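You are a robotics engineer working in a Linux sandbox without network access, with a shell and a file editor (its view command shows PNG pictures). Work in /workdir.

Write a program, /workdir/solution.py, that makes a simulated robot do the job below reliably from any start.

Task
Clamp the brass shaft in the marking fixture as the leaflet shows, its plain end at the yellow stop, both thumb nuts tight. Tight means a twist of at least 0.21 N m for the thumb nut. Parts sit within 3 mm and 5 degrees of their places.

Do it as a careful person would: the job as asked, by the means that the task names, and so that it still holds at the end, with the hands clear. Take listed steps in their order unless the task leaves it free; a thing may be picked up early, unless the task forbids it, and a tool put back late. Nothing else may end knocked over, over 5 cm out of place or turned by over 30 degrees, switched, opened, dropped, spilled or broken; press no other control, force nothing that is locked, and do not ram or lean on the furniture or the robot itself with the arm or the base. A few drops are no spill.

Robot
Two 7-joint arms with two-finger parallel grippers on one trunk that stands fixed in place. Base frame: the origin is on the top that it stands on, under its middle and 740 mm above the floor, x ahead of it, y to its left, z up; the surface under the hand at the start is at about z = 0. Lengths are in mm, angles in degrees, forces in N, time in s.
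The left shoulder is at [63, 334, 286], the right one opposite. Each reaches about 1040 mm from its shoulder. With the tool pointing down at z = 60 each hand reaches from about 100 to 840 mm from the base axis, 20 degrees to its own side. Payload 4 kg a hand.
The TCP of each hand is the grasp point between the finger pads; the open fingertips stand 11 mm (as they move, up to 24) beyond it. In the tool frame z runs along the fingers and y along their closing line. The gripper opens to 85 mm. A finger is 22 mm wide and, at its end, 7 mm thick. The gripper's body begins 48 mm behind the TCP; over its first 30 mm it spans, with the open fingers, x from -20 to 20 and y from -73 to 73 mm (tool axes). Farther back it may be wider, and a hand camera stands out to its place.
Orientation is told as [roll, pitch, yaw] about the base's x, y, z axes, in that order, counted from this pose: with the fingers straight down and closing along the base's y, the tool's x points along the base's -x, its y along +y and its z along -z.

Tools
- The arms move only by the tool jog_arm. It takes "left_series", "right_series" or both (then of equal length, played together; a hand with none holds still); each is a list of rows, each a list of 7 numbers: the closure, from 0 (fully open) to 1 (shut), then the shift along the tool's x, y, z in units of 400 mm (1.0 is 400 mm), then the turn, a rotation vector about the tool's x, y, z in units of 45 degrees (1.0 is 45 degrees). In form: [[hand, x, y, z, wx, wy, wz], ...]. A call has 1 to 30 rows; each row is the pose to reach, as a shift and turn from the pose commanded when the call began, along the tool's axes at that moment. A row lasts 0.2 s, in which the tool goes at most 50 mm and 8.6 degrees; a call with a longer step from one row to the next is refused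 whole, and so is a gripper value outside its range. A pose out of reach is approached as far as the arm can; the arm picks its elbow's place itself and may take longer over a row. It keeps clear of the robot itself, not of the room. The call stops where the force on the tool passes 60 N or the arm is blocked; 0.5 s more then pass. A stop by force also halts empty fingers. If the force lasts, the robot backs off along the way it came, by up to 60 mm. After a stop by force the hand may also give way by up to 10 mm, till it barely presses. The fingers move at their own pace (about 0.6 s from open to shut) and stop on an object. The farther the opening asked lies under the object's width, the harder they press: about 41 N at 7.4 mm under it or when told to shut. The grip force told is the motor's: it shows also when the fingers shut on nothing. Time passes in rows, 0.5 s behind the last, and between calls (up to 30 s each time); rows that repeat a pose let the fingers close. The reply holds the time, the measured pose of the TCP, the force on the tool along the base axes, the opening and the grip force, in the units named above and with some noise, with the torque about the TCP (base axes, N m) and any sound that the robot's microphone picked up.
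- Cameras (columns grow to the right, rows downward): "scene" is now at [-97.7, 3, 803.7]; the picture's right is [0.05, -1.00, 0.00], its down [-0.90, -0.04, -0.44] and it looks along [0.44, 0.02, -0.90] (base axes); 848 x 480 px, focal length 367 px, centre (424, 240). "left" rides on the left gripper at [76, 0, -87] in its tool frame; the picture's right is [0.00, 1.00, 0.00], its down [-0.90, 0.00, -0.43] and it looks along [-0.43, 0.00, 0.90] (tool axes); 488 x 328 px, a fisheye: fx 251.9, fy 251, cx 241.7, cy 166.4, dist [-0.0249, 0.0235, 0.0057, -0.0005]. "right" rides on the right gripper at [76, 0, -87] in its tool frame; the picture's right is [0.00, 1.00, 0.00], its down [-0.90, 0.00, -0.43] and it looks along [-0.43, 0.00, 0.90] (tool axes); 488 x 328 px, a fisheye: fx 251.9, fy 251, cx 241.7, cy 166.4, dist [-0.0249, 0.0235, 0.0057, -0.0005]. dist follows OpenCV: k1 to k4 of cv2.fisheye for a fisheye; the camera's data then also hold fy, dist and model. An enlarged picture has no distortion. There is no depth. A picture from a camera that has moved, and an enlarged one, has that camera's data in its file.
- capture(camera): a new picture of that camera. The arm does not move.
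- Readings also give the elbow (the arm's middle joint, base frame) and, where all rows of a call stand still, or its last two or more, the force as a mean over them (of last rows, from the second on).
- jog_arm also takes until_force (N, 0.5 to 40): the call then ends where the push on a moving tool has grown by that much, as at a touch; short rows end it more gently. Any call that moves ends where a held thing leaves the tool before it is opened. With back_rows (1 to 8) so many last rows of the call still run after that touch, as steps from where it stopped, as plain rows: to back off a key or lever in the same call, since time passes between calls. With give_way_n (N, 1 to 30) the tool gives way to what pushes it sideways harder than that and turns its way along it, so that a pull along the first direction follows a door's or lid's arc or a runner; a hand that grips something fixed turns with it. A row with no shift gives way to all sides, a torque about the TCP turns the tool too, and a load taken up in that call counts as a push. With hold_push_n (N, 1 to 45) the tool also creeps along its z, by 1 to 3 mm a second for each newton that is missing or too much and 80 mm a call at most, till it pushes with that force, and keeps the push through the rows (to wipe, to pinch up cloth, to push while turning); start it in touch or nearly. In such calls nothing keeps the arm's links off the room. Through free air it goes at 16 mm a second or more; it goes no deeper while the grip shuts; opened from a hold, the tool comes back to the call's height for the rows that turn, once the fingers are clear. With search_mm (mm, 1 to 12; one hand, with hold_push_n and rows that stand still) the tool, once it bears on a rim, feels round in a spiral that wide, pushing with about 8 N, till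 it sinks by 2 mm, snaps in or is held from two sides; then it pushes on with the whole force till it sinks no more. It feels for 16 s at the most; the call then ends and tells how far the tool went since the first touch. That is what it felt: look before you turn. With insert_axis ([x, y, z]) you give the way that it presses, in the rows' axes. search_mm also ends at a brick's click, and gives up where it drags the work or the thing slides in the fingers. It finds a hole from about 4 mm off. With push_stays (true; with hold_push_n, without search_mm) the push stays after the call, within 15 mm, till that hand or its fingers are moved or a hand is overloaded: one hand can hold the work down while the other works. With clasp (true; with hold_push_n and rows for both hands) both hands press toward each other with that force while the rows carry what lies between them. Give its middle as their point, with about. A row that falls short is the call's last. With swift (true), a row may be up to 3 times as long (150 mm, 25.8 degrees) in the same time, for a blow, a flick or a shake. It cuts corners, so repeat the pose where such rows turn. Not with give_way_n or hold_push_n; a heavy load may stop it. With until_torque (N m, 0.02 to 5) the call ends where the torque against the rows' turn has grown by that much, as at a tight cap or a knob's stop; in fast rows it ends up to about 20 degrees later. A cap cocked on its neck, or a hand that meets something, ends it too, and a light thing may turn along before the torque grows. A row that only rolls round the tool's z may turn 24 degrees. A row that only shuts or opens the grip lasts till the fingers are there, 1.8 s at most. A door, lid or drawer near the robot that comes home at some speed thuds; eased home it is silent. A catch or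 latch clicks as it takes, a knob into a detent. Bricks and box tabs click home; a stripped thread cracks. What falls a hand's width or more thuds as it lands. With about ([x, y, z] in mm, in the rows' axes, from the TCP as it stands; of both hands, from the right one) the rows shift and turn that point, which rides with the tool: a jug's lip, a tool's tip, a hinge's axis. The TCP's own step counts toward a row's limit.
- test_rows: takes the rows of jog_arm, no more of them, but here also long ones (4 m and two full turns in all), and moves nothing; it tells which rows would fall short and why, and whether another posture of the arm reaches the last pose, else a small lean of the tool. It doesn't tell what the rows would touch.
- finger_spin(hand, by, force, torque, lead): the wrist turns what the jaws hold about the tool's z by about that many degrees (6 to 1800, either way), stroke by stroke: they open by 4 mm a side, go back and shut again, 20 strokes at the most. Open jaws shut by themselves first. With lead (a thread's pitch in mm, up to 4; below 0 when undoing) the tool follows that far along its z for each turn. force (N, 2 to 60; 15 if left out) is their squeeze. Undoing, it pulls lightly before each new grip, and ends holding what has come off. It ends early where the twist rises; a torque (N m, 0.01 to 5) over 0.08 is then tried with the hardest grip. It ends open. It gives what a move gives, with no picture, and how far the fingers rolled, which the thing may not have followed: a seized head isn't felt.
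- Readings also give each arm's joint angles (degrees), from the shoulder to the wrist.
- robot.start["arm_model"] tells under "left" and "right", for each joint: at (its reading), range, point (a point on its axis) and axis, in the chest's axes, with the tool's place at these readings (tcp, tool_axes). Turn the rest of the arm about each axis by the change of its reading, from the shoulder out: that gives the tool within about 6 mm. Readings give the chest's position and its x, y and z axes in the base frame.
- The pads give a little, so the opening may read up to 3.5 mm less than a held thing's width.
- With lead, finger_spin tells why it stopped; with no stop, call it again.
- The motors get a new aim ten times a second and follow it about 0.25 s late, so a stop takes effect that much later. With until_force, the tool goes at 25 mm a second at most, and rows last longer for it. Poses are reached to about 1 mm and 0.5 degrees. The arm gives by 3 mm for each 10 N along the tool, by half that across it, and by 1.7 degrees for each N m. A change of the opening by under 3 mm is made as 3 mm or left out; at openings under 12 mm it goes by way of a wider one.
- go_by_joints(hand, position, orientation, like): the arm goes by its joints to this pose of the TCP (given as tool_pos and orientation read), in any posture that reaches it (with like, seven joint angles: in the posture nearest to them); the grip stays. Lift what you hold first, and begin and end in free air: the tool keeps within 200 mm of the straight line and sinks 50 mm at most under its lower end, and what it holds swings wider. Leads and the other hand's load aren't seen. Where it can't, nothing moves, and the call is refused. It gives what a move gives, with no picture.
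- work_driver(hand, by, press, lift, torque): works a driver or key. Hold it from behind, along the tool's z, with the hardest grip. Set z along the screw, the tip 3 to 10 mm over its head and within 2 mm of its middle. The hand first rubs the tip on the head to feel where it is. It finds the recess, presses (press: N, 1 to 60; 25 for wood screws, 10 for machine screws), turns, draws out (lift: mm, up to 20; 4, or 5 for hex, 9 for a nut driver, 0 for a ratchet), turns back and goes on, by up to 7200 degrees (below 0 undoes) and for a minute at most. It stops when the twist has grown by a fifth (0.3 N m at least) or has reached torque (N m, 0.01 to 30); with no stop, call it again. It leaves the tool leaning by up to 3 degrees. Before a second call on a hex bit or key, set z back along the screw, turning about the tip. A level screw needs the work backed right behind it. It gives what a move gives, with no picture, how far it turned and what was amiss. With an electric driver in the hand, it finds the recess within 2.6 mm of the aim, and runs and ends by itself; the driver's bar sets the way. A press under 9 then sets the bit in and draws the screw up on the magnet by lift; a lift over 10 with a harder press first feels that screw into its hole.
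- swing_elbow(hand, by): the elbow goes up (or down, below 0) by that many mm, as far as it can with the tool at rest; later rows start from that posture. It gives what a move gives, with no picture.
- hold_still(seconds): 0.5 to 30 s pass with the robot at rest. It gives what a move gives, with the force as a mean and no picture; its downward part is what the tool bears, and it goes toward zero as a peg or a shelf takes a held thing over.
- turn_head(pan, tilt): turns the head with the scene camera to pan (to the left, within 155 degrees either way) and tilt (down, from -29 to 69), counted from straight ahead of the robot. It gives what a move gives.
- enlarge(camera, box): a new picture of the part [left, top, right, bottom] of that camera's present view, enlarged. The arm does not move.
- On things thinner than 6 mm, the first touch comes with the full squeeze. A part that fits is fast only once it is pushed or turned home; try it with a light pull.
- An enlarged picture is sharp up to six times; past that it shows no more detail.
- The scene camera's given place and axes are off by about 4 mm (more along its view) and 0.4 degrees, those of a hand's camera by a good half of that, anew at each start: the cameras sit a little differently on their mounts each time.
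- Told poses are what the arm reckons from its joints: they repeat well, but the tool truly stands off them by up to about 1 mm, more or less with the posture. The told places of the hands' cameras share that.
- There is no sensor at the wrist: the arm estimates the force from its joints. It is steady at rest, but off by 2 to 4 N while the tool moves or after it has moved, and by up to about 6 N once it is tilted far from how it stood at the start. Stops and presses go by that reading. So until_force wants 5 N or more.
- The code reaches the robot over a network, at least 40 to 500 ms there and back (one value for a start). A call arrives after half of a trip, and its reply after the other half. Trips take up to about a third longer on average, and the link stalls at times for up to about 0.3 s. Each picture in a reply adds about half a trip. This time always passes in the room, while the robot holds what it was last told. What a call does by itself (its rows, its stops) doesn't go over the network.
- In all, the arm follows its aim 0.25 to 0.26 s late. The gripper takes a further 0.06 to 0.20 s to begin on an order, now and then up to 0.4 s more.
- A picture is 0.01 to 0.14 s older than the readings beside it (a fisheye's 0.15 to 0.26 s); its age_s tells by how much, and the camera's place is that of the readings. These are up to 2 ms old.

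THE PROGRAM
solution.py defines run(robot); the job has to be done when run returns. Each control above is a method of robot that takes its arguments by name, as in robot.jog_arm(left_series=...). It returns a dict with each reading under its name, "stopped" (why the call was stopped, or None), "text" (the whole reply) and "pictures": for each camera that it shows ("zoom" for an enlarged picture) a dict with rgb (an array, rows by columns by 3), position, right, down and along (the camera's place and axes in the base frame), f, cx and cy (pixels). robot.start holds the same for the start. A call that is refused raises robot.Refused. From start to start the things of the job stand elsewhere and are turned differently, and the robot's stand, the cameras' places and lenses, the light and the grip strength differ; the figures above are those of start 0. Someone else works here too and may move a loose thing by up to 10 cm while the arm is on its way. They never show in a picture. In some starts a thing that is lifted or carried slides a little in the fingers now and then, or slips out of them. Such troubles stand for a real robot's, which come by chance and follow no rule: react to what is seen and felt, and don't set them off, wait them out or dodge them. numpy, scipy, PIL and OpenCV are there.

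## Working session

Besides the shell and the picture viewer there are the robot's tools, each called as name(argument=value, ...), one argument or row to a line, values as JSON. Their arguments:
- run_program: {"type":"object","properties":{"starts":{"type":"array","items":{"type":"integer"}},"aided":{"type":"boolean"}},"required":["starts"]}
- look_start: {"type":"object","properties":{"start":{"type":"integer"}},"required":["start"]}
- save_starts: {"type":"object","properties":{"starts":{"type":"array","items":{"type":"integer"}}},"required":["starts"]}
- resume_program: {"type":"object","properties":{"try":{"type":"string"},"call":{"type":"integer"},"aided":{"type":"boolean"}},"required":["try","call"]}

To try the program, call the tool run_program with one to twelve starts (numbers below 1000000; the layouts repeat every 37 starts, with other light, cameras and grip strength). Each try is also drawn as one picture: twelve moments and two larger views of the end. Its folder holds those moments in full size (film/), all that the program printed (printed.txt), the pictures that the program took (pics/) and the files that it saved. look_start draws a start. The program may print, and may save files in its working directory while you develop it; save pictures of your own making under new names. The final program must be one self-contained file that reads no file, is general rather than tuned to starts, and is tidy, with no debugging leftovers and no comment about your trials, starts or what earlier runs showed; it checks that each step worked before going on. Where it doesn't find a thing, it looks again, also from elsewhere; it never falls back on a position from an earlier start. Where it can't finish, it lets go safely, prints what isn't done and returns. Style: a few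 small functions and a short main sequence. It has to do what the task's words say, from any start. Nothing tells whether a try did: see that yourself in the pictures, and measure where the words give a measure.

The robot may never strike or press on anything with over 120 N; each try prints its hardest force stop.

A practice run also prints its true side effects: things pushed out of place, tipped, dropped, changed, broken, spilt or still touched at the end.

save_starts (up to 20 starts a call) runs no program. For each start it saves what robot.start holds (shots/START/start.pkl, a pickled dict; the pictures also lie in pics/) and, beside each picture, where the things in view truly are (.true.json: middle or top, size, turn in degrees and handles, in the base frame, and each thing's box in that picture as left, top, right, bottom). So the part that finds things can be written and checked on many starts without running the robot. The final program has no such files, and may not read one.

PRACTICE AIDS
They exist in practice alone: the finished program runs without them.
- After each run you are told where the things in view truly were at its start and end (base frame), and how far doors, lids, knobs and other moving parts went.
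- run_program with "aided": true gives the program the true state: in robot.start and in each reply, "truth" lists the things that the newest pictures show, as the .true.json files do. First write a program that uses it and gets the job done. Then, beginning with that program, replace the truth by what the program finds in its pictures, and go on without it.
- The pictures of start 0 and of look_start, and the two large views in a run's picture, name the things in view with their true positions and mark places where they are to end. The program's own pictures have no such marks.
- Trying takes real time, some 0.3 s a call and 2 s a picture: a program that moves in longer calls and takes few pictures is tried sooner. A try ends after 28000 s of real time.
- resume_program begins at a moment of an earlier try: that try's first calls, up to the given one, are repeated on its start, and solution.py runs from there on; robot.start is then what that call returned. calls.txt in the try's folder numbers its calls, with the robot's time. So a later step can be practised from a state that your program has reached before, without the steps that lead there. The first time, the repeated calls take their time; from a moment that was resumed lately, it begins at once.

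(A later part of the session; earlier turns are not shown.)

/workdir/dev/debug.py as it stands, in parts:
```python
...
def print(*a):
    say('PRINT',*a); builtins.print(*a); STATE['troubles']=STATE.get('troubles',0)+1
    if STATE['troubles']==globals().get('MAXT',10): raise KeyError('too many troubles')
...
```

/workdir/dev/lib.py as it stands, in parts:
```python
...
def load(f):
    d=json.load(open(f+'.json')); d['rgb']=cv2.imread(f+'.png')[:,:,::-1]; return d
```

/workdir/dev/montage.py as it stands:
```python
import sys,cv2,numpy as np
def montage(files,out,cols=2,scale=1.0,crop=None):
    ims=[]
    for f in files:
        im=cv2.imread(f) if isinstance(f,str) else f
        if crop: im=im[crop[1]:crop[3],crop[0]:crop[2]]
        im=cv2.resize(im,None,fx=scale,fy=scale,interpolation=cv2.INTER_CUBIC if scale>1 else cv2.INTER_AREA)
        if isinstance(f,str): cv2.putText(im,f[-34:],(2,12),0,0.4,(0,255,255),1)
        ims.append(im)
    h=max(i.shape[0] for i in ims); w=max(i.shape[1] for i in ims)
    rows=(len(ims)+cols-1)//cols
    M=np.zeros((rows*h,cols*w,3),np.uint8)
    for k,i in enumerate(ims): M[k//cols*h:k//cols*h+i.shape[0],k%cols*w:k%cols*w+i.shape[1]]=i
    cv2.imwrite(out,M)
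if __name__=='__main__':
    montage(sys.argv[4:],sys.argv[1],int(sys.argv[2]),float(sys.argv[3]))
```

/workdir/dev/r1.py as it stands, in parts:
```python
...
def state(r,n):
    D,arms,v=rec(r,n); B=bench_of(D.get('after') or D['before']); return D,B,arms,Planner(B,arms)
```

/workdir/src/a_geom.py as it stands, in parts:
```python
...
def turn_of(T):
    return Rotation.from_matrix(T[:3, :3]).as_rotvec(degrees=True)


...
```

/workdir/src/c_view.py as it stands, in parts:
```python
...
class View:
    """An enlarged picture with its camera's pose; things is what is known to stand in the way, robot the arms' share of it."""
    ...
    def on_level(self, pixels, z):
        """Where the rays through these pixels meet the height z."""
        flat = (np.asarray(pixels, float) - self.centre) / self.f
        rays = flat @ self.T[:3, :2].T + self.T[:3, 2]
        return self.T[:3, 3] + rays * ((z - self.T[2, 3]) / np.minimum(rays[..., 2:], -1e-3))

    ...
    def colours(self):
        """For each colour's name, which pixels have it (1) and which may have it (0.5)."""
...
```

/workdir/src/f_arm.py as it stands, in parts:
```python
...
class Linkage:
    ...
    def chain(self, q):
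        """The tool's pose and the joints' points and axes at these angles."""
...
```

```bash
cd /workdir; ls runs | tail -20; dev/lf 030_start16 0 1000 220 | head -150
```

```text
026_start5
027_start14
027_start2
027_start24
027_start25
027_start29
027_start5
028_start16
028_start23
028_start25
028_start30
028_start4
028_start5
029_start0
030_start16
030_start23
030_start25
030_start30
030_start4
030_start5
c7 cal left mount (-0.5 -1.7 2.4 | 0 0 0)
c13 cal right mount (-2.0 -1.0 0.6 | 0 0 0)
c26 plate (203.0 -4.4 18.8 | 0 0 0)
c37 v001_spot washer(150.5 -261.3 13.6 T25 s1.01) strap(-13.2 -219.0 6.1 T4 s0.99) stop(73.7 248.5 26.0 T0 s0.97) washer(176.8 -180.1 13.5 T24 s0.95) post(364.3 348.5 27.5 T0 s0.89) block(294.8 114.9 20.0 T0 s0.88) block
c39 v002_spot nut(148.6 332.3 31.3 T90 s0.43) lack ['thumb nut']
c41 v003_spot nut(114.6 -434.3 8.3 T0 s0.71)
c41 surveyed; leaflet (401.2 -24.4 0 | 0 0 -1.5) []
c41 FILL end stop
c41 plan stop(73.7 248.5 26.0 T0 s0.97) ASIDE left w20 c5.2 L38/38 TRUE[ 2.3 -0.5 -0. ]T0
c47 v004_spot stop(78.1 249.6 26.1 T0 s0.86)
c47 plan stop(78.1 249.6 26.1 T0 s0.86) seat right w20 c9.4 L23/23 TRUE[-2.1 -1.6 -0.1]T0
c58 v005_spot stop(76.0 248.3 24.2 T0 s0.90)
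c58 plan stop(76.0 248.3 24.2 T0 s0.90) ASIDE right w20 c4.7 L30/30 TRUE[ 0. -0.3 1.8]T0
c62 v006_spot stop(75.7 247.4 25.7 T0 s0.81)
c62 plan stop(75.7 247.4 25.7 T0 s0.81) seat right w20 c8.3 L23/23 TRUE[0.3 0.6 0.3]T0
c68 touch left 0.3 moved [ 0.5 0.2 -5.2] dF [0.1 0.3 2.2]
c72 v007_hold slip (0.0 0.1 0.5 | 0 0 -0.3) a0.76 w20.1 stop(75.7 248.1 70.5 T0 s0.81) seat right w20 c2.5 L23/23 TRUE[ 0.3 -0.1 0.5]T0
c76 v008_hold slip (-0.9 -0.6 0 | -0.2 -0.1 0.7) a0.73 w20.1 plate (1.3 0.2 -0.2 | 0 0 0) stop(178.2 -78.4 79.5 T1 s0.81) seat right w20 c1.1 L22/22 TRUE[ 0.8 -0.6 -0.5]T1
c79 v009_hold slip (-0.1 -0.4 0.2 | 0.3 -0.1 1.2) a0.83 w20.1 plate (-0.1 -0.1 -0.2 | 0 0 0) stop(179.4 -79.3 47.3 T0 s0.81) seat right w20 c1.0 L22/22 TRUE[ 1.6 -1.7 -0.3]T0
c81 touch left 0.9 moved [ -0.6 0.5 -15.7] dF [ 0. -0.5 3.4]
c85 v010_spot block(92.4 -98.9 20.6 T0 s0.94) stop(179.1 -79.0 33.6 T0 s0.81)
c85 confirm stop(179.5 -78.9 33.5 T0 s0.81) loose (-0.3 -0.4 -0.1 | 0 0 -179.3) TRUE[ 0.5 -1.1 -0.5]T0
c85 FILL vee block
c85 plan block(294.8 114.9 20.0 T0 s0.88) seat right w40 c7.9 L15/15 TRUE[ 1.2 -0.9 1. ]T0
c91 v011_spot block(294.4 114.8 20.6 T0 s0.91) post(298.0 16.0 9.3 T90 s0.59) lack ['heel post']
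c91 plan block(294.4 114.8 20.6 T0 s0.91) seat right w40 c7.1 L15/15 TRUE[ 1.6 -0.8 0.4]T0
c94 v012_spot block(294.1 114.8 20.6 T0 s0.92) lack ['heel post']
c94 plan block(294.1 114.8 20.6 T0 s0.92) seat right w40 c7.1 L15/15 TRUE[ 1.9 -0.8 0.4]T0
c100 touch left -0.2 moved [ 0.5 -0.7 -6.9] dF [ 0.2 1.6 -0.9]
c104 v013_hold slip (-0.2 -0.8 -0.1 | 0 0 -0.3) a0.92 w39.9 block(293.4 115.3 65.8 T0 s0.92) seat right w40 c3.0 L15/15 TRUE[ 1.6 -0.3 0.2]T0
c109 v014_hold slip (0.7 -1.6 -0.2 | -0.1 0 -0.1) a0.96 w39.9 plate (-1.8 -0.7 0.1 | 0 0 0) block(178.7 -53.8 73.3 T0 s0.92) seat right w40 c2.9 L15/15 TRUE[ 2.3 0.8 -0.3]T0
c112 v015_hold slip (0.3 0.2 -0.6 | -0.1 0 -0.2) a0.91 w39.9 plate (0.2 0.3 0 | 0 0 0) block(177.0 -54.2 42.8 T0 s0.92) seat right w40 c3.7 L15/15 TRUE[2. 0.2 0.2]T0
c117 touch left 11.9 moved [ 0.5 -0.2 -3.7] dF [-0.7 -1. 1.6]
c118 jog_arm stopped: None | the right tool went since the first touch: [-1.9, -0.2, 0] [161.9, 558.8, 330.1] [178.6, -33.9, 51.2]
c118 FEEL moved [ -1.7 -0.7 -10.5]
c122 v016_spot block(177.5 -55.1 28.7 T0 s0.91) lack ['heel post']
c122 confirm block(177.5 -55.4 27.7 T0 s0.91) loose (0.1 -1.0 -1.1 | 0 0 0.3) TRUE[2.5 0.4 0.3]T0
c122 FILL vee block
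c122 plan block(92.4 -98.9 20.6 T0 s0.94) seat left w20 c3.3 L0/0 TRUE[ 1.6 -1.1 0.4]T0
c133 v017_spot block(96.6 -100.1 20.7 T0 s0.85) washer(182.7 -182.4 13.5 T27 s0.44) lack ['heel post', 'washer']
c133 plan block(96.6 -100.1 20.7 T0 s0.85) seat left w20 c2.2 L0/0 TRUE[-2.6 0.1 0.3]T0
c136 v018_spot block(96.6 -100.1 20.9 T0 s0.92) lack ['heel post', 'washer']
c136 plan block(96.6 -100.1 20.9 T0 s0.92) seat left w20 c2.1 L0/0 TRUE[-2.6 0.1 0.1]T0
c141 touch left 0.5 moved [-0.4 -0.4 -5.3] dF [ 1.1 0.5 -0.8]
c145 v019_hold slip (-0.4 -2.5 -0.8 | -0.3 0 -0.1) a0.83 w20.1 block(98.8 -100.7 65.9 T0 s0.92) seat left w20 c2.2 L0/0 TRUE[-2.8 -0.3 -0.9]T1
c149 v020_hold slip (2.4 1.0 0.6 | -0.3 0 0.9) a0.82 w20.1 plate (3.2 1.3 0.2 | 0 0 -0.1) block(180.0 44.1 71.9 T0 s0.92) seat left w20 c0.6 L1/1 TRUE[-1. -1.1 -0.9]T0
c152 v021_hold slip (0.0 0.1 0 | -0.1 -0.1 0.1) a0.77 w20.1 plate (0.0 0 0.1 | 0 0 0) block(180.4 46.4 42.6 T0 s0.92) seat left w20 c0.6 L1/1 TRUE[-0.4 -1.4 -0.6]T0
c157 touch left 1.2 moved [ 0.4 0.5 -14.8] dF [0.4 0.1 3. ]
c161 v022_spot block(181.1 46.3 29.2 T0 s0.88) lack ['heel post', 'washer']
c161 confirm block(181.1 46.3 29.2 T0 s0.88) SEATED TRUE[-1.1 -1.3 -1.2]T0
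c161 FILL heel post
c173 v023_spot washer(152.4 -260.5 13.7 T25 s1.03) strap(-10.9 -218.0 4.5 T3 s1.02) washer(179.1 -179.4 13.6 T24 s0.96) post(368.5 348.5 27.7 T0 s0.90) post(299.6 15.3 9.8 T90 s0.83) strap(334.5 -165.4 10.2 T9 s0.79) nut
c177 v025_spot nut(114.9 -434.3 8.4 T0 s0.74)
c181 v026_spot post(367.3 348.3 27.7 T0 s0.97)
c186 v027_spot post(301.3 15.5 9.8 T90 s0.76)
c186 surveyed; leaflet (404.1 -24.5 0 | 0 0 -1.7) [[496.0, -28.0, 133.0]]
c186 plan post(367.3 348.3 27.7 T0 s0.97) seat left w18 c2.0 L0/0 TRUE[-1.3 -1.3 -0.7]T0
c191 v028_spot post(368.1 348.3 27.7 T0 s0.94)
c191 plan post(368.1 348.3 27.7 T0 s0.94) seat left w18 c1.2 L0/0 TRUE[-2.1 -1.3 -0.7]T0
c194 v029_spot post(368.0 348.2 27.8 T0 s1.00)
c194 plan post(368.0 348.2 27.8 T0 s1.00) seat left w18 c1.2 L0/0 TRUE[-2. -1.2 -0.8]T0
c199 touch left 0.7 moved [ 0.2 0.4 -4.9] dF [-1.7 0. -0.4]
c203 v030_hold slip (0.7 -2.0 -0.4 | -0.2 0.1 0) a0.85 w17.5 post(369.8 349.2 73.3 T0 s1.00) seat left w18 c1.3 L0/0 TRUE[-1.8 -1.2 -1.3]T1
c207 v031_hold slip (0 0.3 0.1 | -0.1 0 0.1) a0.71 w17.5 plate (-0.5 -0.2 -0.3 | 0 0 0) post(243.2 -53.3 80.1 T0 s1.00) seat left w18 c0.8 L0/0 TRUE[-2.2 -0.7 -1.1]T0
c210 v032_hold slip (-0.3 -0.2 -0.1 | 0 0 0) a0.86 w17.5 plate (0 0.2 0 | 0 0 0) post(244.4 -53.6 49.3 T0 s1.00) seat left w18 c0.7 L0/0 TRUE[-1.4 -1.4 -1.3]T0
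c211 touch left 1.8 moved [ -0.4 0. -14.1] dF [-0.8 -1. 2.5]
c215 v033_spot post(244.4 -54.0 45.0 T180 s0.75)
c215 confirm post(244.4 -54.0 45.0 T180 s0.75) loose (-0.3 0.3 43.0 | -45.2 174.2 0) TRUE[ -1.4 -1. -11. ]T0
c215 plan post(244.4 -54.0 45.0 T180 s0.75) ASIDE left w18 c-0.4 L38/53 TRUE[ -1.4 -1. -11. ]T0
c219 v034_spot washer(145.7 -160.6 15.5 T37 s0.64) post(243.2 -54.4 35.8 T0 s0.56)
c219 FILL heel post
c219 plan post(301.3 15.5 9.8 T90 s0.76) ASIDE left w18 c3.2 L0/0 TRUE[-2.3 -1.5 -0.8]T90
c223 v035_spot post(300.2 15.9 10.0 T90 s0.80)
c223 plan post(300.2 15.9 10.0 T90 s0.80) ASIDE left w18 c2.0 L0/0 TRUE[-1.2 -1.9 -1. ]T90
c226 v036_spot post(300.2 15.5 10.0 T90 s0.93)
c226 plan post(300.2 15.5 10.0 T90 s0.93) ASIDE left w18 c2.0 L0/0 TRUE[-1.2 -1.5 -1. ]T90
c232 touch left 0.2 moved [ 0.4 0.1 -5.5] dF [-0.8 0.6 -0.4]
c236 v037_hold slip (-0.1 -1.5 0.4 | 0 0 0.5) a0.93 w17.5 plate (-0.4 -0.2 -0.1 | 0 0 0.1) post(300.1 17.4 54.3 T90 s0.93) ASIDE left w18 c2.0 L0/0 TRUE[-1.1 -1.4 -0.3]T90
c240 v038_hold slip (-0.3 0.6 0.1 | 0.1 0 0) a0.88 w17.5 post(380.1 279.6 39.8 T90 s0.93) ASIDE left w18 c2.0 L0/0 TRUE[-0.1 -1.6 -0.8]T90
c242 touch left 2.4 moved [ 0.2 -0.1 -15.3] dF [0.1 1.1 2.2]
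c246 v039_spot post(380.5 279.2 9.8 T90 s0.92)
c246 confirm post(380.5 279.2 9.8 T90 s0.92) loose (-0.3 1.0 0 | 0 0 -0.3) TRUE[-0.5 -1.2 -0.8]T90
c246 plan post(380.5 279.2 9.8 T90 s0.92) seat left w18 c6.2 L52/38 TRUE[-0.5 -1.2 -0.8]T90
c250 v040_spot post(380.1 278.4 9.8 T90 s0.77) nut(293.1 198.5 19.0 T27 s0.73) washer(292.0 225.6 24.1 T27 s0.62)
c250 plan post(380.1 278.4 9.8 T90 s0.77) seat left w18 c5.9 L53/38 TRUE[-0.1 -0.4 -0.8]T90
c251 jog_arm stopped: stopped in row 2 (left hand): the arm was blocked | the left wrist leant on something, up to 33 N [394.5, 287.7, 112.9] [162.7, -558.2, 330.8]
c251 NOGO from (394.6 288.5 137.0 | 145.6 38.3 -71.5) [ -9.7 51.7 -2. 83.1 -16. 95.1 -15.8] to (395.0 287.0 71.7 | 145.6 38.8 -71.8) 2 at (394.5 287.7 112.9 | 145.2 38.9 -71.9) [ -9.6 54.2 -1.8 83.3 -16.1 92.8 -15.3]
c251 PRINT Trying again: the left arm did not arrive (stopped in row 2 (left hand): the arm was blocked).
c264 v041_spot washer(153.2 -260.0 13.8 T24 s1.04) washer(179.7 -178.9 13.7 T23 s0.99) strap(-10.0 -218.1 3.1 T2 s0.96) strap(335.1 -164.7 10.4 T9 s0.79) nut(15.9 -194.2 8.6 T0 s0.78) post(381.9 279.8 9.9 T90 s0.76)
c268 v043_spot nut(114.9 -434.3 8.6 T0 s0.73)
c274 v044_spot post(377.6 277.9 7.4 T90 s0.89)
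c274 surveyed; leaflet (404.6 -23.6 0 | 0 0 -1.6) [[496.0, -28.0, 133.0]]
c274 plan post(377.6 277.9 7.4 T90 s0.89) seat left w18 c9.7 L52/38 TRUE[2.4 0.1 1.6]T90
c283 v045_spot post(380.4 278.7 9.9 T90 s0.76) nut(288.8 182.7 16.6 T27 s0.72) washer(292.4 226.5 24.1 T27 s0.67) washer(292.6 254.4 24.1 T27 s0.64)
c283 plan post(380.4 278.7 9.9 T90 s0.76) seat left w18 c8.0 L52/38 TRUE[-0.4 -0.7 -0.9]T90
c284 jog_arm stopped: stopped in row 2 (left hand): the arm was blocked | the left wrist leant on something, up to 51 N [394.7, 287.5, 101.0] [162.3, -557.6, 329.1]
c284 NOGO from (394.7 287.3 137.2 | 145.6 38.9 -71.3) [ -9.1 51.4 -1. 83.3 -16.5 95. -15.6] to (395.3 287.3 71.8 | 145.7 38.7 -71.8) 2 at (394.7 287.5 101.0 | 145.5 39.1 -71.8) [ -9. 55.3 -0.9 83.4 -16.5 91.5 -14.6]
c284 PRINT Trying again: the left arm did not arrive (stopped in row 2 (left hand): the arm was blocked).
c287 plan post(380.4 278.7 9.9 T90 s0.76) seat left w18 c10.0 L52/38 TRUE[-0.4 -0.7 -0.9]T90
c290 v046_spot post(380.5 278.7 10.0 T90 s0.75) post(278.7 195.9 9.9 T90 s0.64)
c290 plan post(380.5 278.7 10.0 T90 s0.75) seat left w18 c10.0 L52/38 TRUE[-0.5 -0.7 -1. ]T90
c291 jog_arm stopped: stopped in row 2 (left hand): the arm was blocked | the left wrist leant on something, up to 28 N [382.3, 286.4, 116.1] [162.4, -557.6, 329.1]
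c291 NOGO from (394.9 286.8 136.7 | 145.6 38.9 -71.8) [ -8.9 51.7 -1. 83.1 -16.6 95.2 -15.8] to (395.4 287.2 71.8 | 145.6 38.7 -71.8) 2 at (382.3 286.4 116.1 | 145.4 39.1 -71.7) [ -9.1 52.6 -0.9 86.3 -16.4 91.3 -14.5]
c291 PRINT Trying again: the left arm did not arrive (stopped in row 2 (left hand): the arm was blocked).
c304 v047_spot washer(153.2 -260.0 13.8 T24 s1.05) strap(-10.0 -218.4 2.2 T4 s1.03) washer(179.8 -178.9 13.6 T23 s1.00) post(381.9 279.9 9.9 T90 s0.78) strap(335.1 -164.6 10.4 T9 s0.78) nut(16.0 -194.2 8.6 T0 s0.78)
c308 v049_spot nut(114.8 -434.5 8.6 T0 s0.75)
c314 v050_spot post(377.4 278.1 6.9 T90 s0.87)
c314 surveyed; leaflet (404.6 -23.7 0 | 0 0 -1.6) [[496.0, -28.0, 133.0]]
c314 plan post(377.4 278.1 6.9 T90 s0.87) seat left w18 c10.2 L52/38 TRUE[ 2.6 -0.1 2.1]T90
c322 v051_spot post(380.6 279.1 9.9 T90 s0.76) nut(306.5 196.4 26.3 T26 s0.69) nut(293.4 279.9 18.6 T28 s0.62) washer(292.4 207.7 24.2 T27 s0.62) washer(292.7 255.1 24.2 T27 s0.62)
c322 plan post(380.6 279.1 9.9 T90 s0.76) seat left w18 c8.2 L52/38 TRUE[-0.6 -1.1 -0.9]T90
c323 jog_arm stopped: stopped in row 2 (left hand): the arm was blocked (hand on something outside) | the left wrist leant on something, up to 32 N [395.0, 287.2, 85.1] [162.3, -558.1, 330.4]
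c323 NOGO from (390.9 285.9 136.4 | 145.6 38.9 -71.6) [ -8.4 51.2 -0.1 84.2 -17. 94.7 -15. ] to (395.4 287.6 71.8 | 145.6 38.8 -71.8) 2 at (395.0 287.2 85.1 | 145.8 38.6 -71.4) [ -8.4 56.8 0. 83.5 -16.9 89.9 -13.4]
c323 PRINT Trying again: the left arm did not arrive (stopped in row 2 (left hand): the arm was blocked (hand on something outside)).
c325 jog_arm stopped: stopped in row 3 (left hand): the arm was blocked | the left wrist leant on something, up to 21 N [395.7, 287.5, 110.3] [162.4, -558.0, 330.4]
c326 plan post(380.6 279.1 9.9 T90 s0.76) seat left w18 c7.1 L52/38 TRUE[-0.6 -1.1 -0.9]T90
c329 v052_spot nut(293.3 221.0 18.5 T27 s0.74) post(380.6 278.8 9.9 T90 s0.74)
c329 plan post(380.6 278.8 9.9 T90 s0.74) seat left w18 c7.1 L52/38 TRUE[-0.6 -0.8 -0.9]T90
c330 jog_arm stopped: stopped in row 2 (left hand): the arm was blocked | the left wrist leant on something, up to 32 N [393.6, 287.3, 109.6] [162.3, -558.0, 330.4]
c330 NOGO from (395.4 287.4 136.6 | 145.8 38.7 -71.3) [ -8.5 51.6 -0.1 83.1 -16.9 95.2 -15. ] to (395.5 287.2 71.8 | 145.7 38.6 -71.9) 2 at (393.6 287.3 109.6 | 145.5 38.6 -71.9) [ -8.4 54.4 -0.1 83.5 -16.8 92.6 -14.1]
c330 PRINT Trying again: the left arm did not arrive (stopped in row 2 (left hand): the arm was blocked).
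c343 v053_spot washer(153.2 -260.0 13.8 T24 s1.05) washer(179.8 -178.9 13.6 T23 s1.00) strap(-10.5 -216.6 8.5 T0 s0.97) post(381.9 279.8 9.9 T90 s0.81) strap(335.1 -164.7 10.4 T9 s0.79) nut(15.9 -194.2 8.6 T0 s0.78)
c347 v055_spot nut(115.0 -434.2 8.6 T0 s0.74)
c351 v056_spot post(382.7 279.0 9.8 T90 s0.82)
c351 surveyed; leaflet (404.6 -23.8 0 | 0 0 -1.6) [[496.0, -28.0, 133.0]]
c351 plan post(382.7 279.0 9.8 T90 s0.82) seat left w18 c9.6 L53/38 TRUE[-2.7 -1. -0.8]T90
c354 jog_arm stopped: stopped in row 17 (left hand): the arm was blocked (hand on something outside) | the left wrist leant on something, up to 23 N [395.9, 287.3, 138.7] [162.4, -558.0, 330.4]
c354 NOGO from (392.8 260.2 129.3 | -155.5 90.0 0) [ 1.1 20.4 -13.8 120.8 8.1 39.6 39.8] to (397.4 287.7 136.7 | 145.0 39.9 -71.5) 17 at (395.9 287.3 138.7 | 145.5 38.9 -71.0) [ -5.9 51.3 4.7 83.3 -19.3 96.2 -12.3]
c354 PRINT Trying again: the left arm did not arrive (stopped in row 17 (left hand): the arm was blocked (hand on something outside)).
c357 plan post(382.7 279.0 9.8 T90 s0.82) seat left w18 c10.2 L53/38 TRUE[-2.7 -1. -0.8]T90
c358 jog_arm stopped: stopped in row 1 (left hand): the arm was blocked (hand on something outside) | the left wrist leant on something, up to 60 N hardest press of base, trunk or arm so far: 54 N [385.1, 286.6, 143.1] [
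c358 NOGO from (396.8 287.9 149.0 | 145.6 38.9 -70.8) [ -6. 50.2 4.7 83. -19.2 97.3 -12.7] to (397.4 287.7 136.7 | 145.0 39.9 -71.5) 1 at (385.1 286.6 143.1 | 145.3 39.5 -70.6) [ -6.2 49.6 4.7 86.2 -19.3 94.9 -12. ]
c358 PRINT Trying again: the left arm did not arrive (stopped in row 1 (left hand): the arm was blocked (hand on something outside)).
c372 v057_spot washer(153.2 -260.0 13.8 T24 s1.04) washer(179.8 -178.9 13.6 T22 s1.01) strap(-10.5 -216.6 8.5 T0 s0.89) nut(16.0 -194.2 8.6 T0 s0.79) post(381.9 279.8 9.9 T90 s0.78) strap(335.1 -164.7 10.3 T9 s0.78)
c376 v059_spot nut(115.0 -434.3 8.6 T0 s0.74)
c382 v060_spot post(377.6 277.5 9.8 T90 s0.84)
c382 surveyed; leaflet (404.6 -23.5 0 | 0 0 -1.6) [[496.0, -28.0, 133.0]]
c382 plan post(377.6 277.5 9.8 T90 s0.84) seat left w18 c12.2 L52/38 TRUE[ 2.4 0.5 -0.8]T90
c392 v061_spot post(380.4 278.7 10.0 T90 s0.78) nut(306.4 215.2 26.3 T26 s0.64) nut(306.7 240.8 26.6 T27 s0.63) washer(292.1 185.5 24.1 T27 s0.61)
c392 plan post(380.4 278.7 10.0 T90 s0.78) seat left w18 c11.2 L53/38 TRUE[-0.4 -0.7 -1. ]T90
c395 v062_spot post(380.5 279.4 10.0 T90 s0.75)
c395 plan post(380.5 279.4 10.0 T90 s0.75) seat left w18 c11.2 L52/38 TRUE[-0.5 -1.4 -1. ]T90
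c400 touch left -0.6 moved [ 0.1 0.3 -6.9] dF [ 0.5 -0.2 -0.5]
c404 v063_hold slip (-0.5 -0.6 0.8 | 0.1 0 0.2) a0.59 w17.5 post(379.6 279.7 54.6 T90 s0.75) seat left w18 c5.6 L37/37 TRUE[-0.6 -0.7 -0.6]T90
c406 jog_arm stopped: stopped in row 11 (left hand): the held thing left the tool | heard: thud hardest press of base, trunk or arm so far: 54 N [369.9, 211.4, 270.6] [160.9, -556.9, 330.6]
c406 NOGO from (395.9 288.2 71.0 | 145.9 38.6 -71.6) [-15.2 59.5 -12.5 82.6 -9.3 87.1 -20.9] to (244.5 30.4 98.2 | -105.6 -105.9 -36.0) 29 at (369.9 211.4 270.6 | -140.2 -58.7 60.2) [ 7.9 38.5 -7.3 76.5 -7.8 109.8 -60.6]
c406 PRINT Trying again: the left arm did not arrive (stopped in row 11 (left hand): the held thing left the tool).
c418 v064_spot washer(153.2 -260.0 13.8 T24 s1.05) strap(-10.5 -217.2 6.6 T3 s1.01) washer(179.8 -178.9 13.5 T22 s1.00) post(335.8 241.5 9.9 T90 s0.91) nut(15.9 -194.2 8.6 T0 s0.80) strap(335.1 -164.7 10.4 T9 s0.79)
c422 v066_spot nut(115.0 -434.4 8.6 T0 s0.76)
c426 v067_spot post(334.9 241.2 9.9 T90 s0.90)
```

```bash
cd /workdir; ls runs/030_start16 | head -30; ls runs/030_start16/film; dev/py - <<'E'
from r1 import *
D,B,arms,P=state('030_start16',40)
q=np.array([-9.6,54.2,-1.8,83.3,-16.1,92.8,-15.3]); T,p,_=arms[0].chain(q); print(T.round(2)); print(p.round())
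print(B.leaflet.round(2), B.mat.round())
E
```

```text
calls.txt
film
film.png
log.txt
pics
printed.txt
solution.py
start.pkl
state_c122.pkl
state_c161.pkl
state_c219.pkl
state_c41.pkl
state_c465.pkl
state_c508.pkl
state_c548.pkl
state_c85.pkl
v001_spot.jpg
v001_spot.pkl
v002_spot.jpg
v002_spot.pkl
v003_spot.jpg
v003_spot.pkl
v004_spot.jpg
v004_spot.pkl
v005_spot.jpg
v005_spot.pkl
v006_spot.jpg
v006_spot.pkl
v007_hold.jpg
v007_hold.pkl
00_0s.png
01_53s.png
02_113s.png
03_189s.png
04_271s.png
05_413s.png
06_566s.png
07_772s.png
08_860s.png
09_1059s.png
10_1246s.png
11_1525s.png
[[  0.5   0.5  -0.7 394.5]
 [  0.3  -0.9  -0.4 287.9]
 [ -0.8   0.   -0.6 113.4]
 [  0.    0.    0.    1. ]]
[[ 60. 330. 158.]
 [ 59. 335. 286.]
 [226. 370. 409.]
 [395. 392. 532.]
 [536. 403. 379.]
 [607. 412. 301.]
 [492. 345. 199.]]
[[  1.    0.    0.  404.1]
 [ -0.    1.   -0.  -24.6]
 [ -0.    0.    1.    0. ]
 [  0.    0.    0.    1. ]] [[ 227. -607.]
 [-109. -606.]
 [-109.  612.]
 [  -7.  612.]
 [ 334.  611.]
 [ 612.  610.]
 [ 620.  608.]
 [ 620. -607.]]
```

```bash
cd /workdir; ls shots/16 shots/16/pics; cat shots/16/pics/*scene*.true.json | head -60
```

```text
shots/16:
pics
start.pkl

shots/16/pics:
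000_left.json
000_left.png
000_left.true.json
000_right.json
000_right.png
000_right.true.json
000_scene.json
000_scene.png
000_scene.true.json
{"time_s": 0.0, "things": [{"name": "end stop", "centre": [76.0, 248.0, 26.0], "size": [20.0, 40.0, 51.0], "yaw": -171.0, "tilt": 0, "foot_top_z": [0.0, 51.0], "box": [310, 267, 331, 281]}, {"name": "turned brass shaft", "centre": [225.0, -263.0, 23.0], "size": [148.0, 24.0, 24.0], "yaw": -90.0, "tilt": 0, "foot_top_z": [11.0, 35.0], "box": [484, 208, 539, 219]}, {"name": "vee block", "centre": [296.0, 114.0, 21.0], "size": [20.0, 40.0, 41.0], "yaw": -161.0, "tilt": 0, "foot_top_z": [0.0, 41.0], "box": [365, 188, 382, 203]}, {"name": "heel post", "centre": [366.0, 347.0, 27.0], "size": [18.0, 18.0, 54.0], "yaw": 100.0, "tilt": 0, "foot_top_z": [0.0, 54.0], "box": [285, 169, 298, 182]}, {"name": "clamp strap", "centre": [-12.0, -219.0, 8.0], "size": [22.0, 81.0, 15.0], "yaw": 37.0, "tilt": 0, "foot_top_z": [0.0, 15.0], "box": [490, 289, 519, 316]}, {"name": "thick washer", "centre": [180.0, -182.0, 9.0], "size": [22.0, 22.0, 5.0], "yaw": -92.0, "tilt": 0, "foot_top_z": [6.0, 11.0], "box": [478, 228, 487, 236]}, {"name": "vee block", "centre": [94.0, -100.0, 21.0], "size": [20.0, 40.0, 41.0], "yaw": -32.0, "tilt": 0, "foot_top_z": [0.0, 41.0], "box": [447, 254, 465, 270]}, {"name": "heel post", "centre": [299.0, 14.0, 9.0], "size": [18.0, 18.0, 54.0], "yaw": 91.0, "tilt": 90, "foot_top_z": [-4.0, 21.0], "box": [406, 186, 413, 204]}, {"name": "clamp strap", "centre": [335.0, -168.0, 8.0], "size": [22.0, 81.0, 15.0], "yaw": -128.0, "tilt": 0, "foot_top_z": [0.0, 15.0], "box": [461, 169, 483, 196]}, {"name": "thick washer", "centre": [154.0, -264.0, 9.0], "size": [22.0, 22.0, 5.0], "yaw": -90.0, "tilt": 0, "foot_top_z": [6.0, 11.0], "box":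 [509, 236, 518, 244]}, {"name": "thumb nut", "centre": [15.0, -196.0, 8.0], "size": [28.0, 28.0, 15.0], "yaw": -18.0, "tilt": 0, "foot_top_z": [0.0, 15.0], "box": [489, 286, 501, 298]}, {"name": "thumb nut", "centre": [115.0, -434.0, 8.0], "size": [28.0, 28.0, 15.0], "yaw": 121.0, "tilt": 0, "foot_top_z": [0.0, 15.0]}, {"name": "leaflet", "centre": [496.0, -28.0, 133.0], "size": [420.0, 193.0, 265.0], "yaw": -91.0, "tilt": 0, "foot_top_z": [0.0, 265.0], "box": [331, 47, 510, 167]}]}
```

View /workdir/shots/16/pics/000_scene.png

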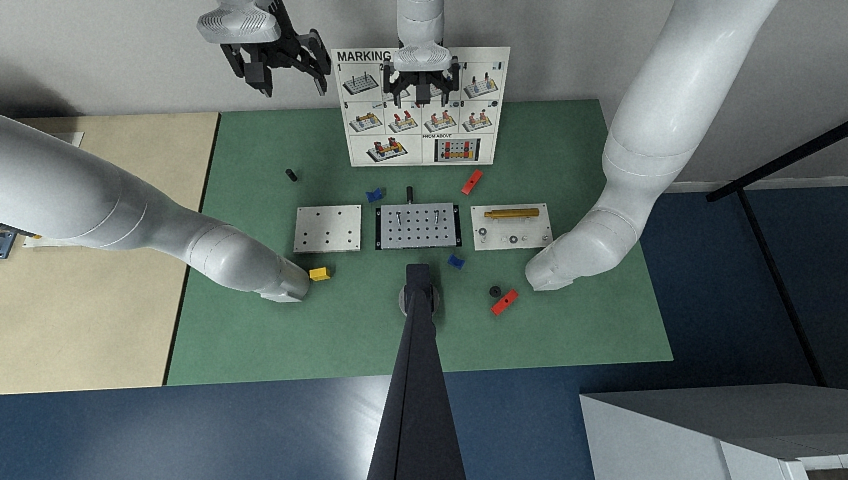

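View /workdir/runs/030_start16/film.png

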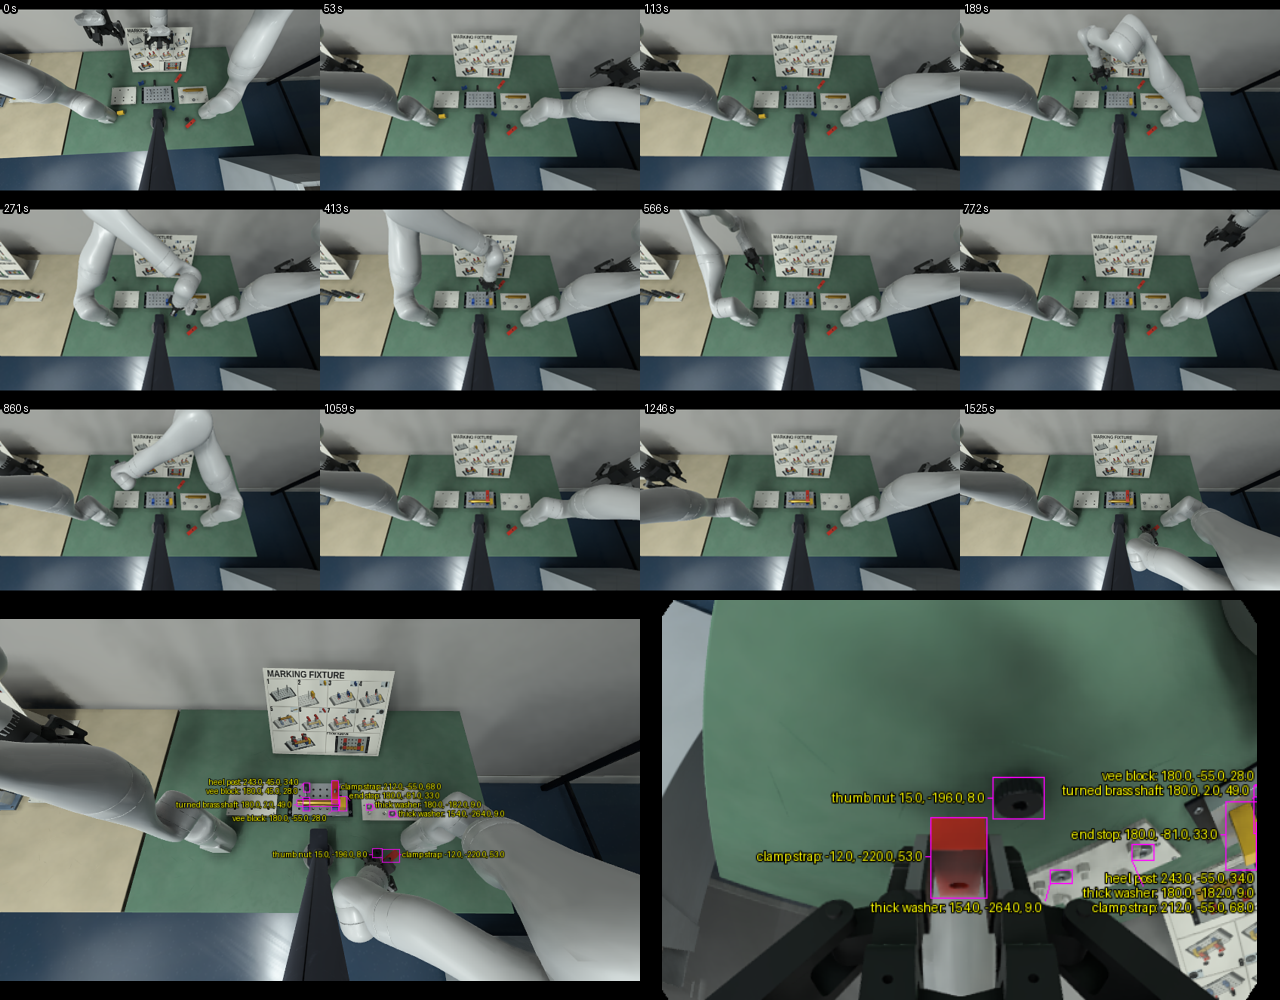

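```bash
cd /workdir; ls shots | sort -n | tr '\n' ' '; dev/py dev/montage.py /tmp/m1.png 5 0.45 $(for i in $(seq 0 19); do echo shots/$i/pics/000_scene.png; done); dev/py dev/montage.py /tmp/m2.png 5 0.45 $(for i in $(seq 20 36); do echo shots/$i/pics/000_scene.png; done)
```

```text
0 1 2 3 4 5 6 7 8 9 10 11 12 13 14 15 16 17 18 19 20 21 22 23 24 25 26 27 28 29 30 31 32 33 34 35 36 
```

View /tmp/m1.png

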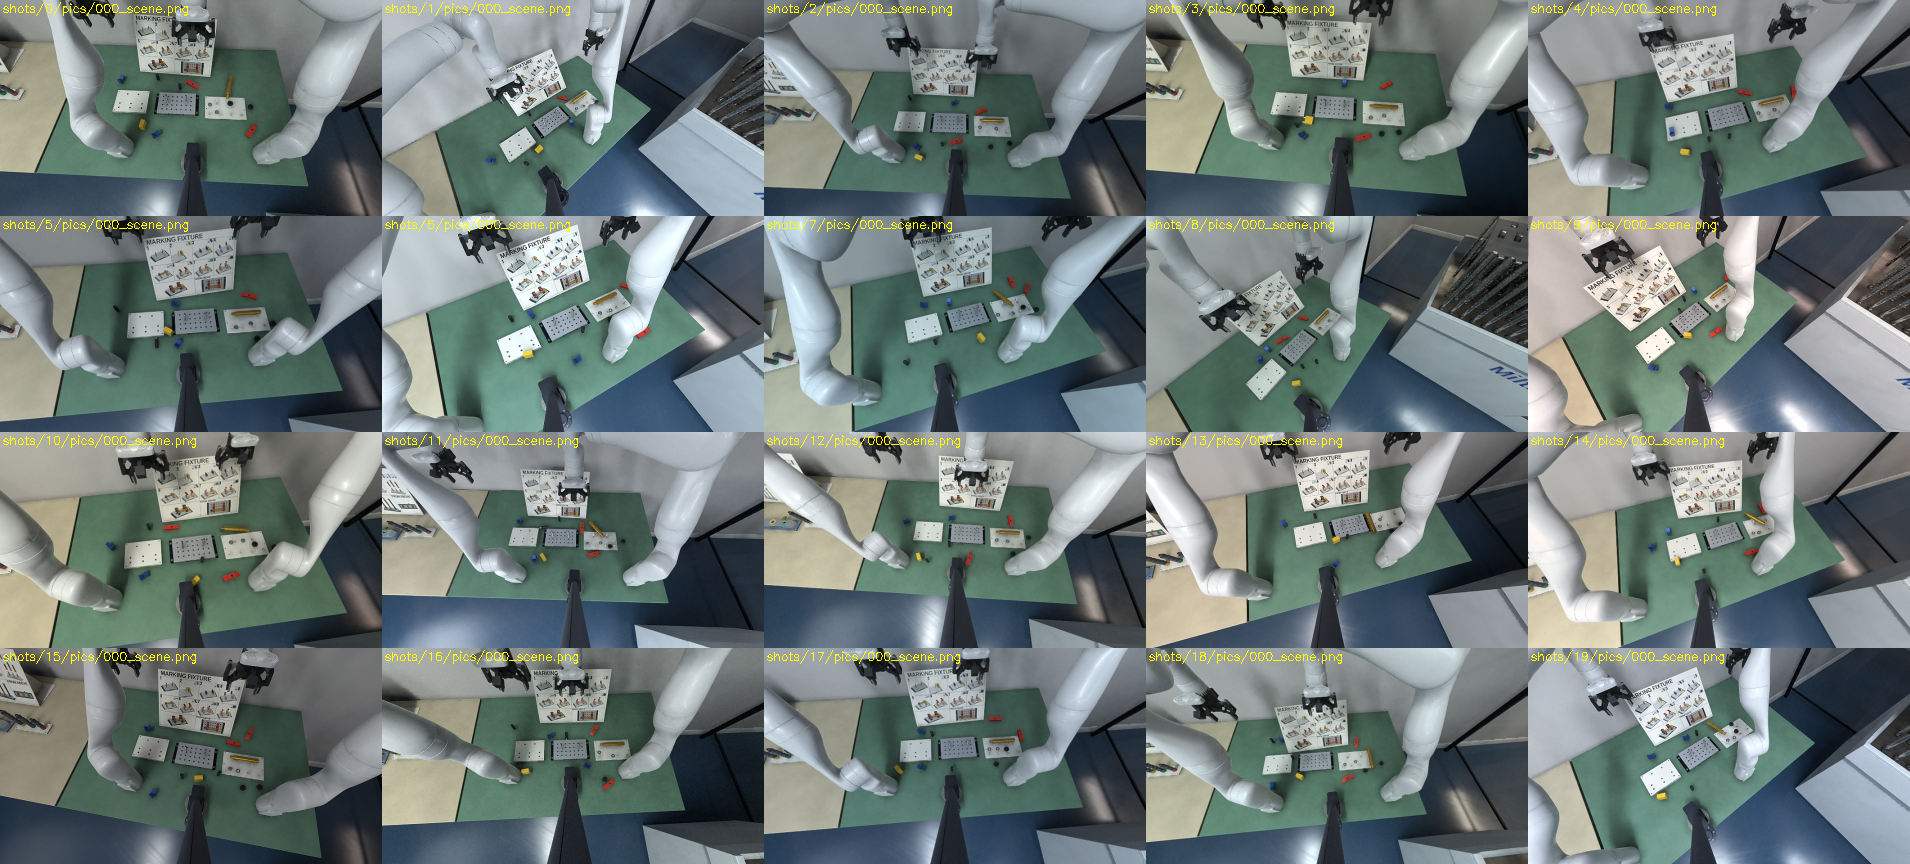

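View /tmp/m2.png

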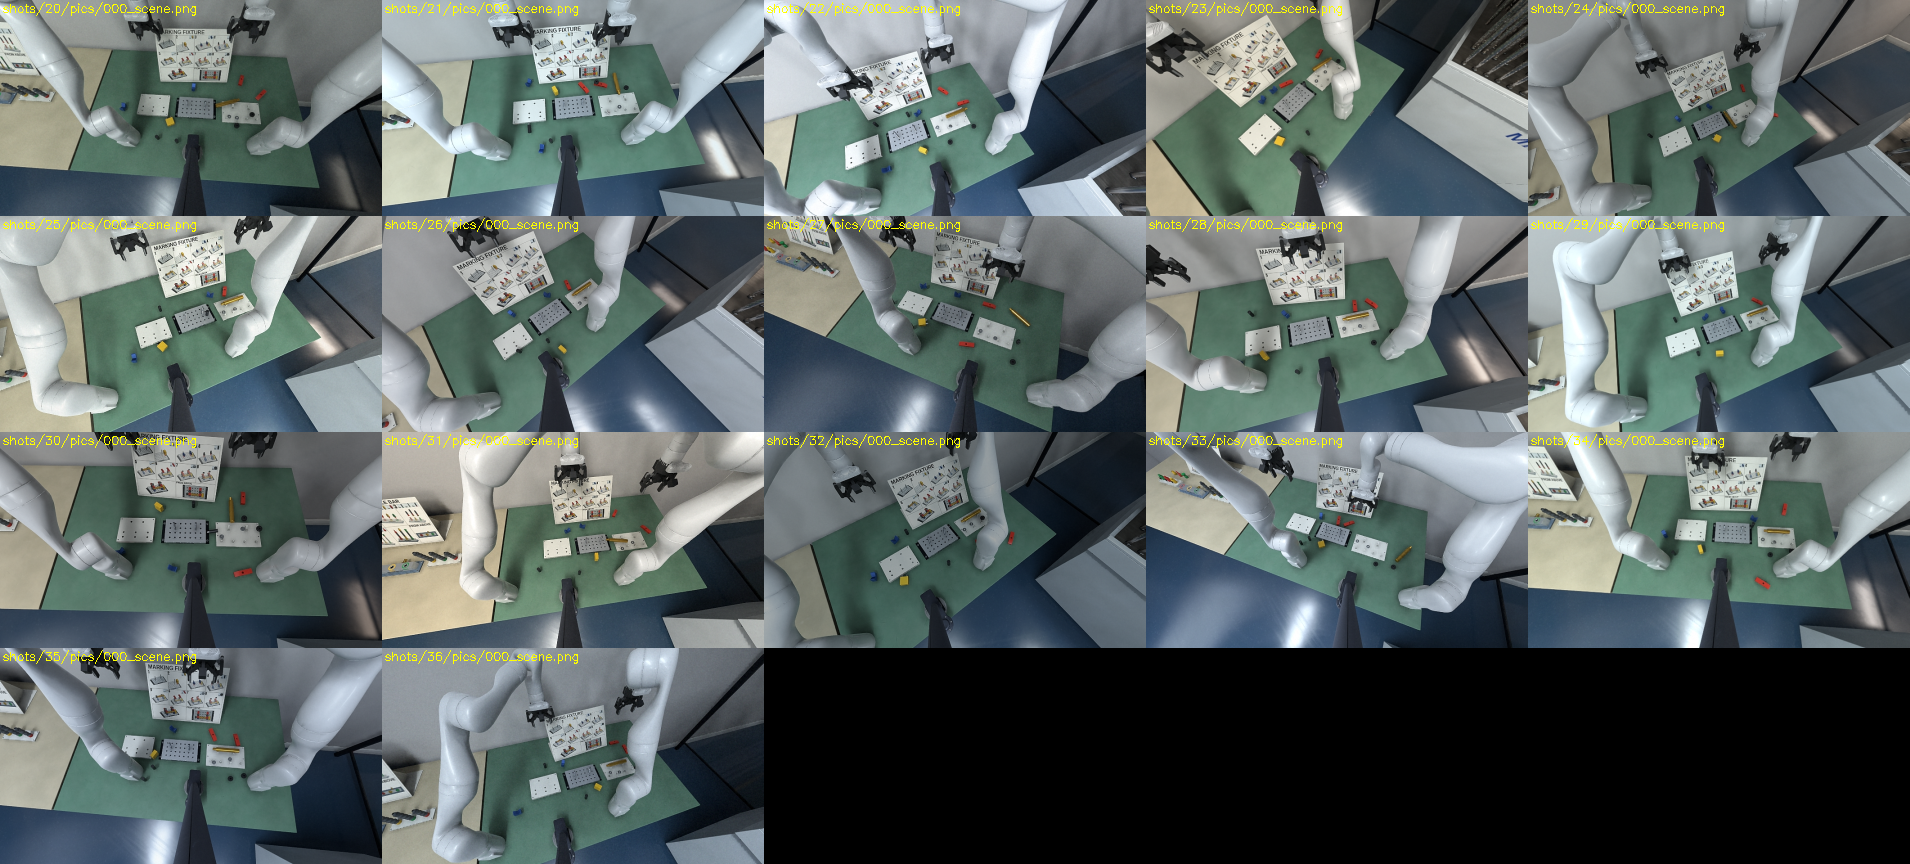

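```bash
cd /workdir; cat dev/lib.py; dev/py - <<'E'
from rp import *
import json
for s in range(37):
    S=pickle.load(open(f'/workdir/shots/{s}/start.pkl','rb')); v=View(S['pictures']['scene'],[])
    g=cv2.morphologyEx(v.colours['green'].astype(np.uint8),cv2.MORPH_OPEN,np.ones((7,7)))
    n,l,st,_=cv2.connectedComponentsWithStats(g); g=np.uint8(np.isin(l,[i for i in range(1,n) if st[i,4]>1500]))
    P=v.on_level(np.argwhere(g)[:,::-1],0)[:,:2]
    (c,sz,a)=cv2.minAreaRect(np.float32(P))
    T=json.load(open(f'/workdir/shots/{s}/pics/000_scene.true.json'))['things']; L=[t for t in T if t['name']=='leaflet']
    b=pickle.load(open(f'/workdir/dev/benches/bench{s}.pkl','rb'))
    print(s,'far',np.percentile(P[:,0],99.9).round(),'near',np.percentile(P[:,0],.1).round(),'y',np.percentile(P[:,1],[.1,99.9]).round(),'ang',round((a+45)%90-45,1),'leaf',L and L[0]['centre'][:2],L and L[0]['yaw'],'plate',b[0][:2,3].round(),turn_of(b[0])[2].round(1),'far-leaf',L and (np.percentile(P[:,0],99.9)-L[0]['centre'][0]).round(),'far-plate',(np.percentile(P[:,0],99.9)-b[0][0,3]).round())
E
```

```text
import glob,json,pickle,sys,time
exec(''.join(open(f).read() for f in sorted(glob.glob('/workdir/src/[a-y]_*.py'))))
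np.set_printoptions(suppress=True,linewidth=200)
def draw(view,items,scale=1):
    im=cv2.resize((view.rgb[:,:,::-1]*255).astype(np.uint8),None,fx=scale,fy=scale,interpolation=cv2.INTER_CUBIC)
    for sh,T in items:
        _,u,_,w=view.expect(sh,T)
        for p,ww in zip(u,w): cv2.circle(im,tuple(np.round(((p+.5)*scale-.5)*8).astype(int)),6,(255,0,255) if ww==w.max() else (255,255,0),-1,cv2.LINE_AA,3)
    return im
def load(f):
    d=json.load(open(f+'.json')); d['rgb']=cv2.imread(f+'.png')[:,:,::-1]; return d
0 far 731.0 near -68.0 y [-513.  710.] ang 0.2 leaf [601.0, 118.0] -93.0 plate [305.  95.] 0.0 far-leaf 130.0 far-plate 426.0
1 far 734.0 near -65.0 y [-817.  403.] ang -0.2 leaf [576.0, -260.0] -91.0 plate [ 305. -205.] 0.0 far-leaf 158.0 far-plate 429.0
2 far 668.0 near -122.0 y [-561.  653.] ang 0.3 leaf [561.0, 96.0] -92.0 plate [255.  45.] 0.0 far-leaf 107.0 far-plate 413.0Traceback (most recent call last):
  File "<stdin>", line 10, in <module>
FileNotFoundError: [Errno 2] No such file or directory: '/workdir/dev/benches/bench3.pkl'
```

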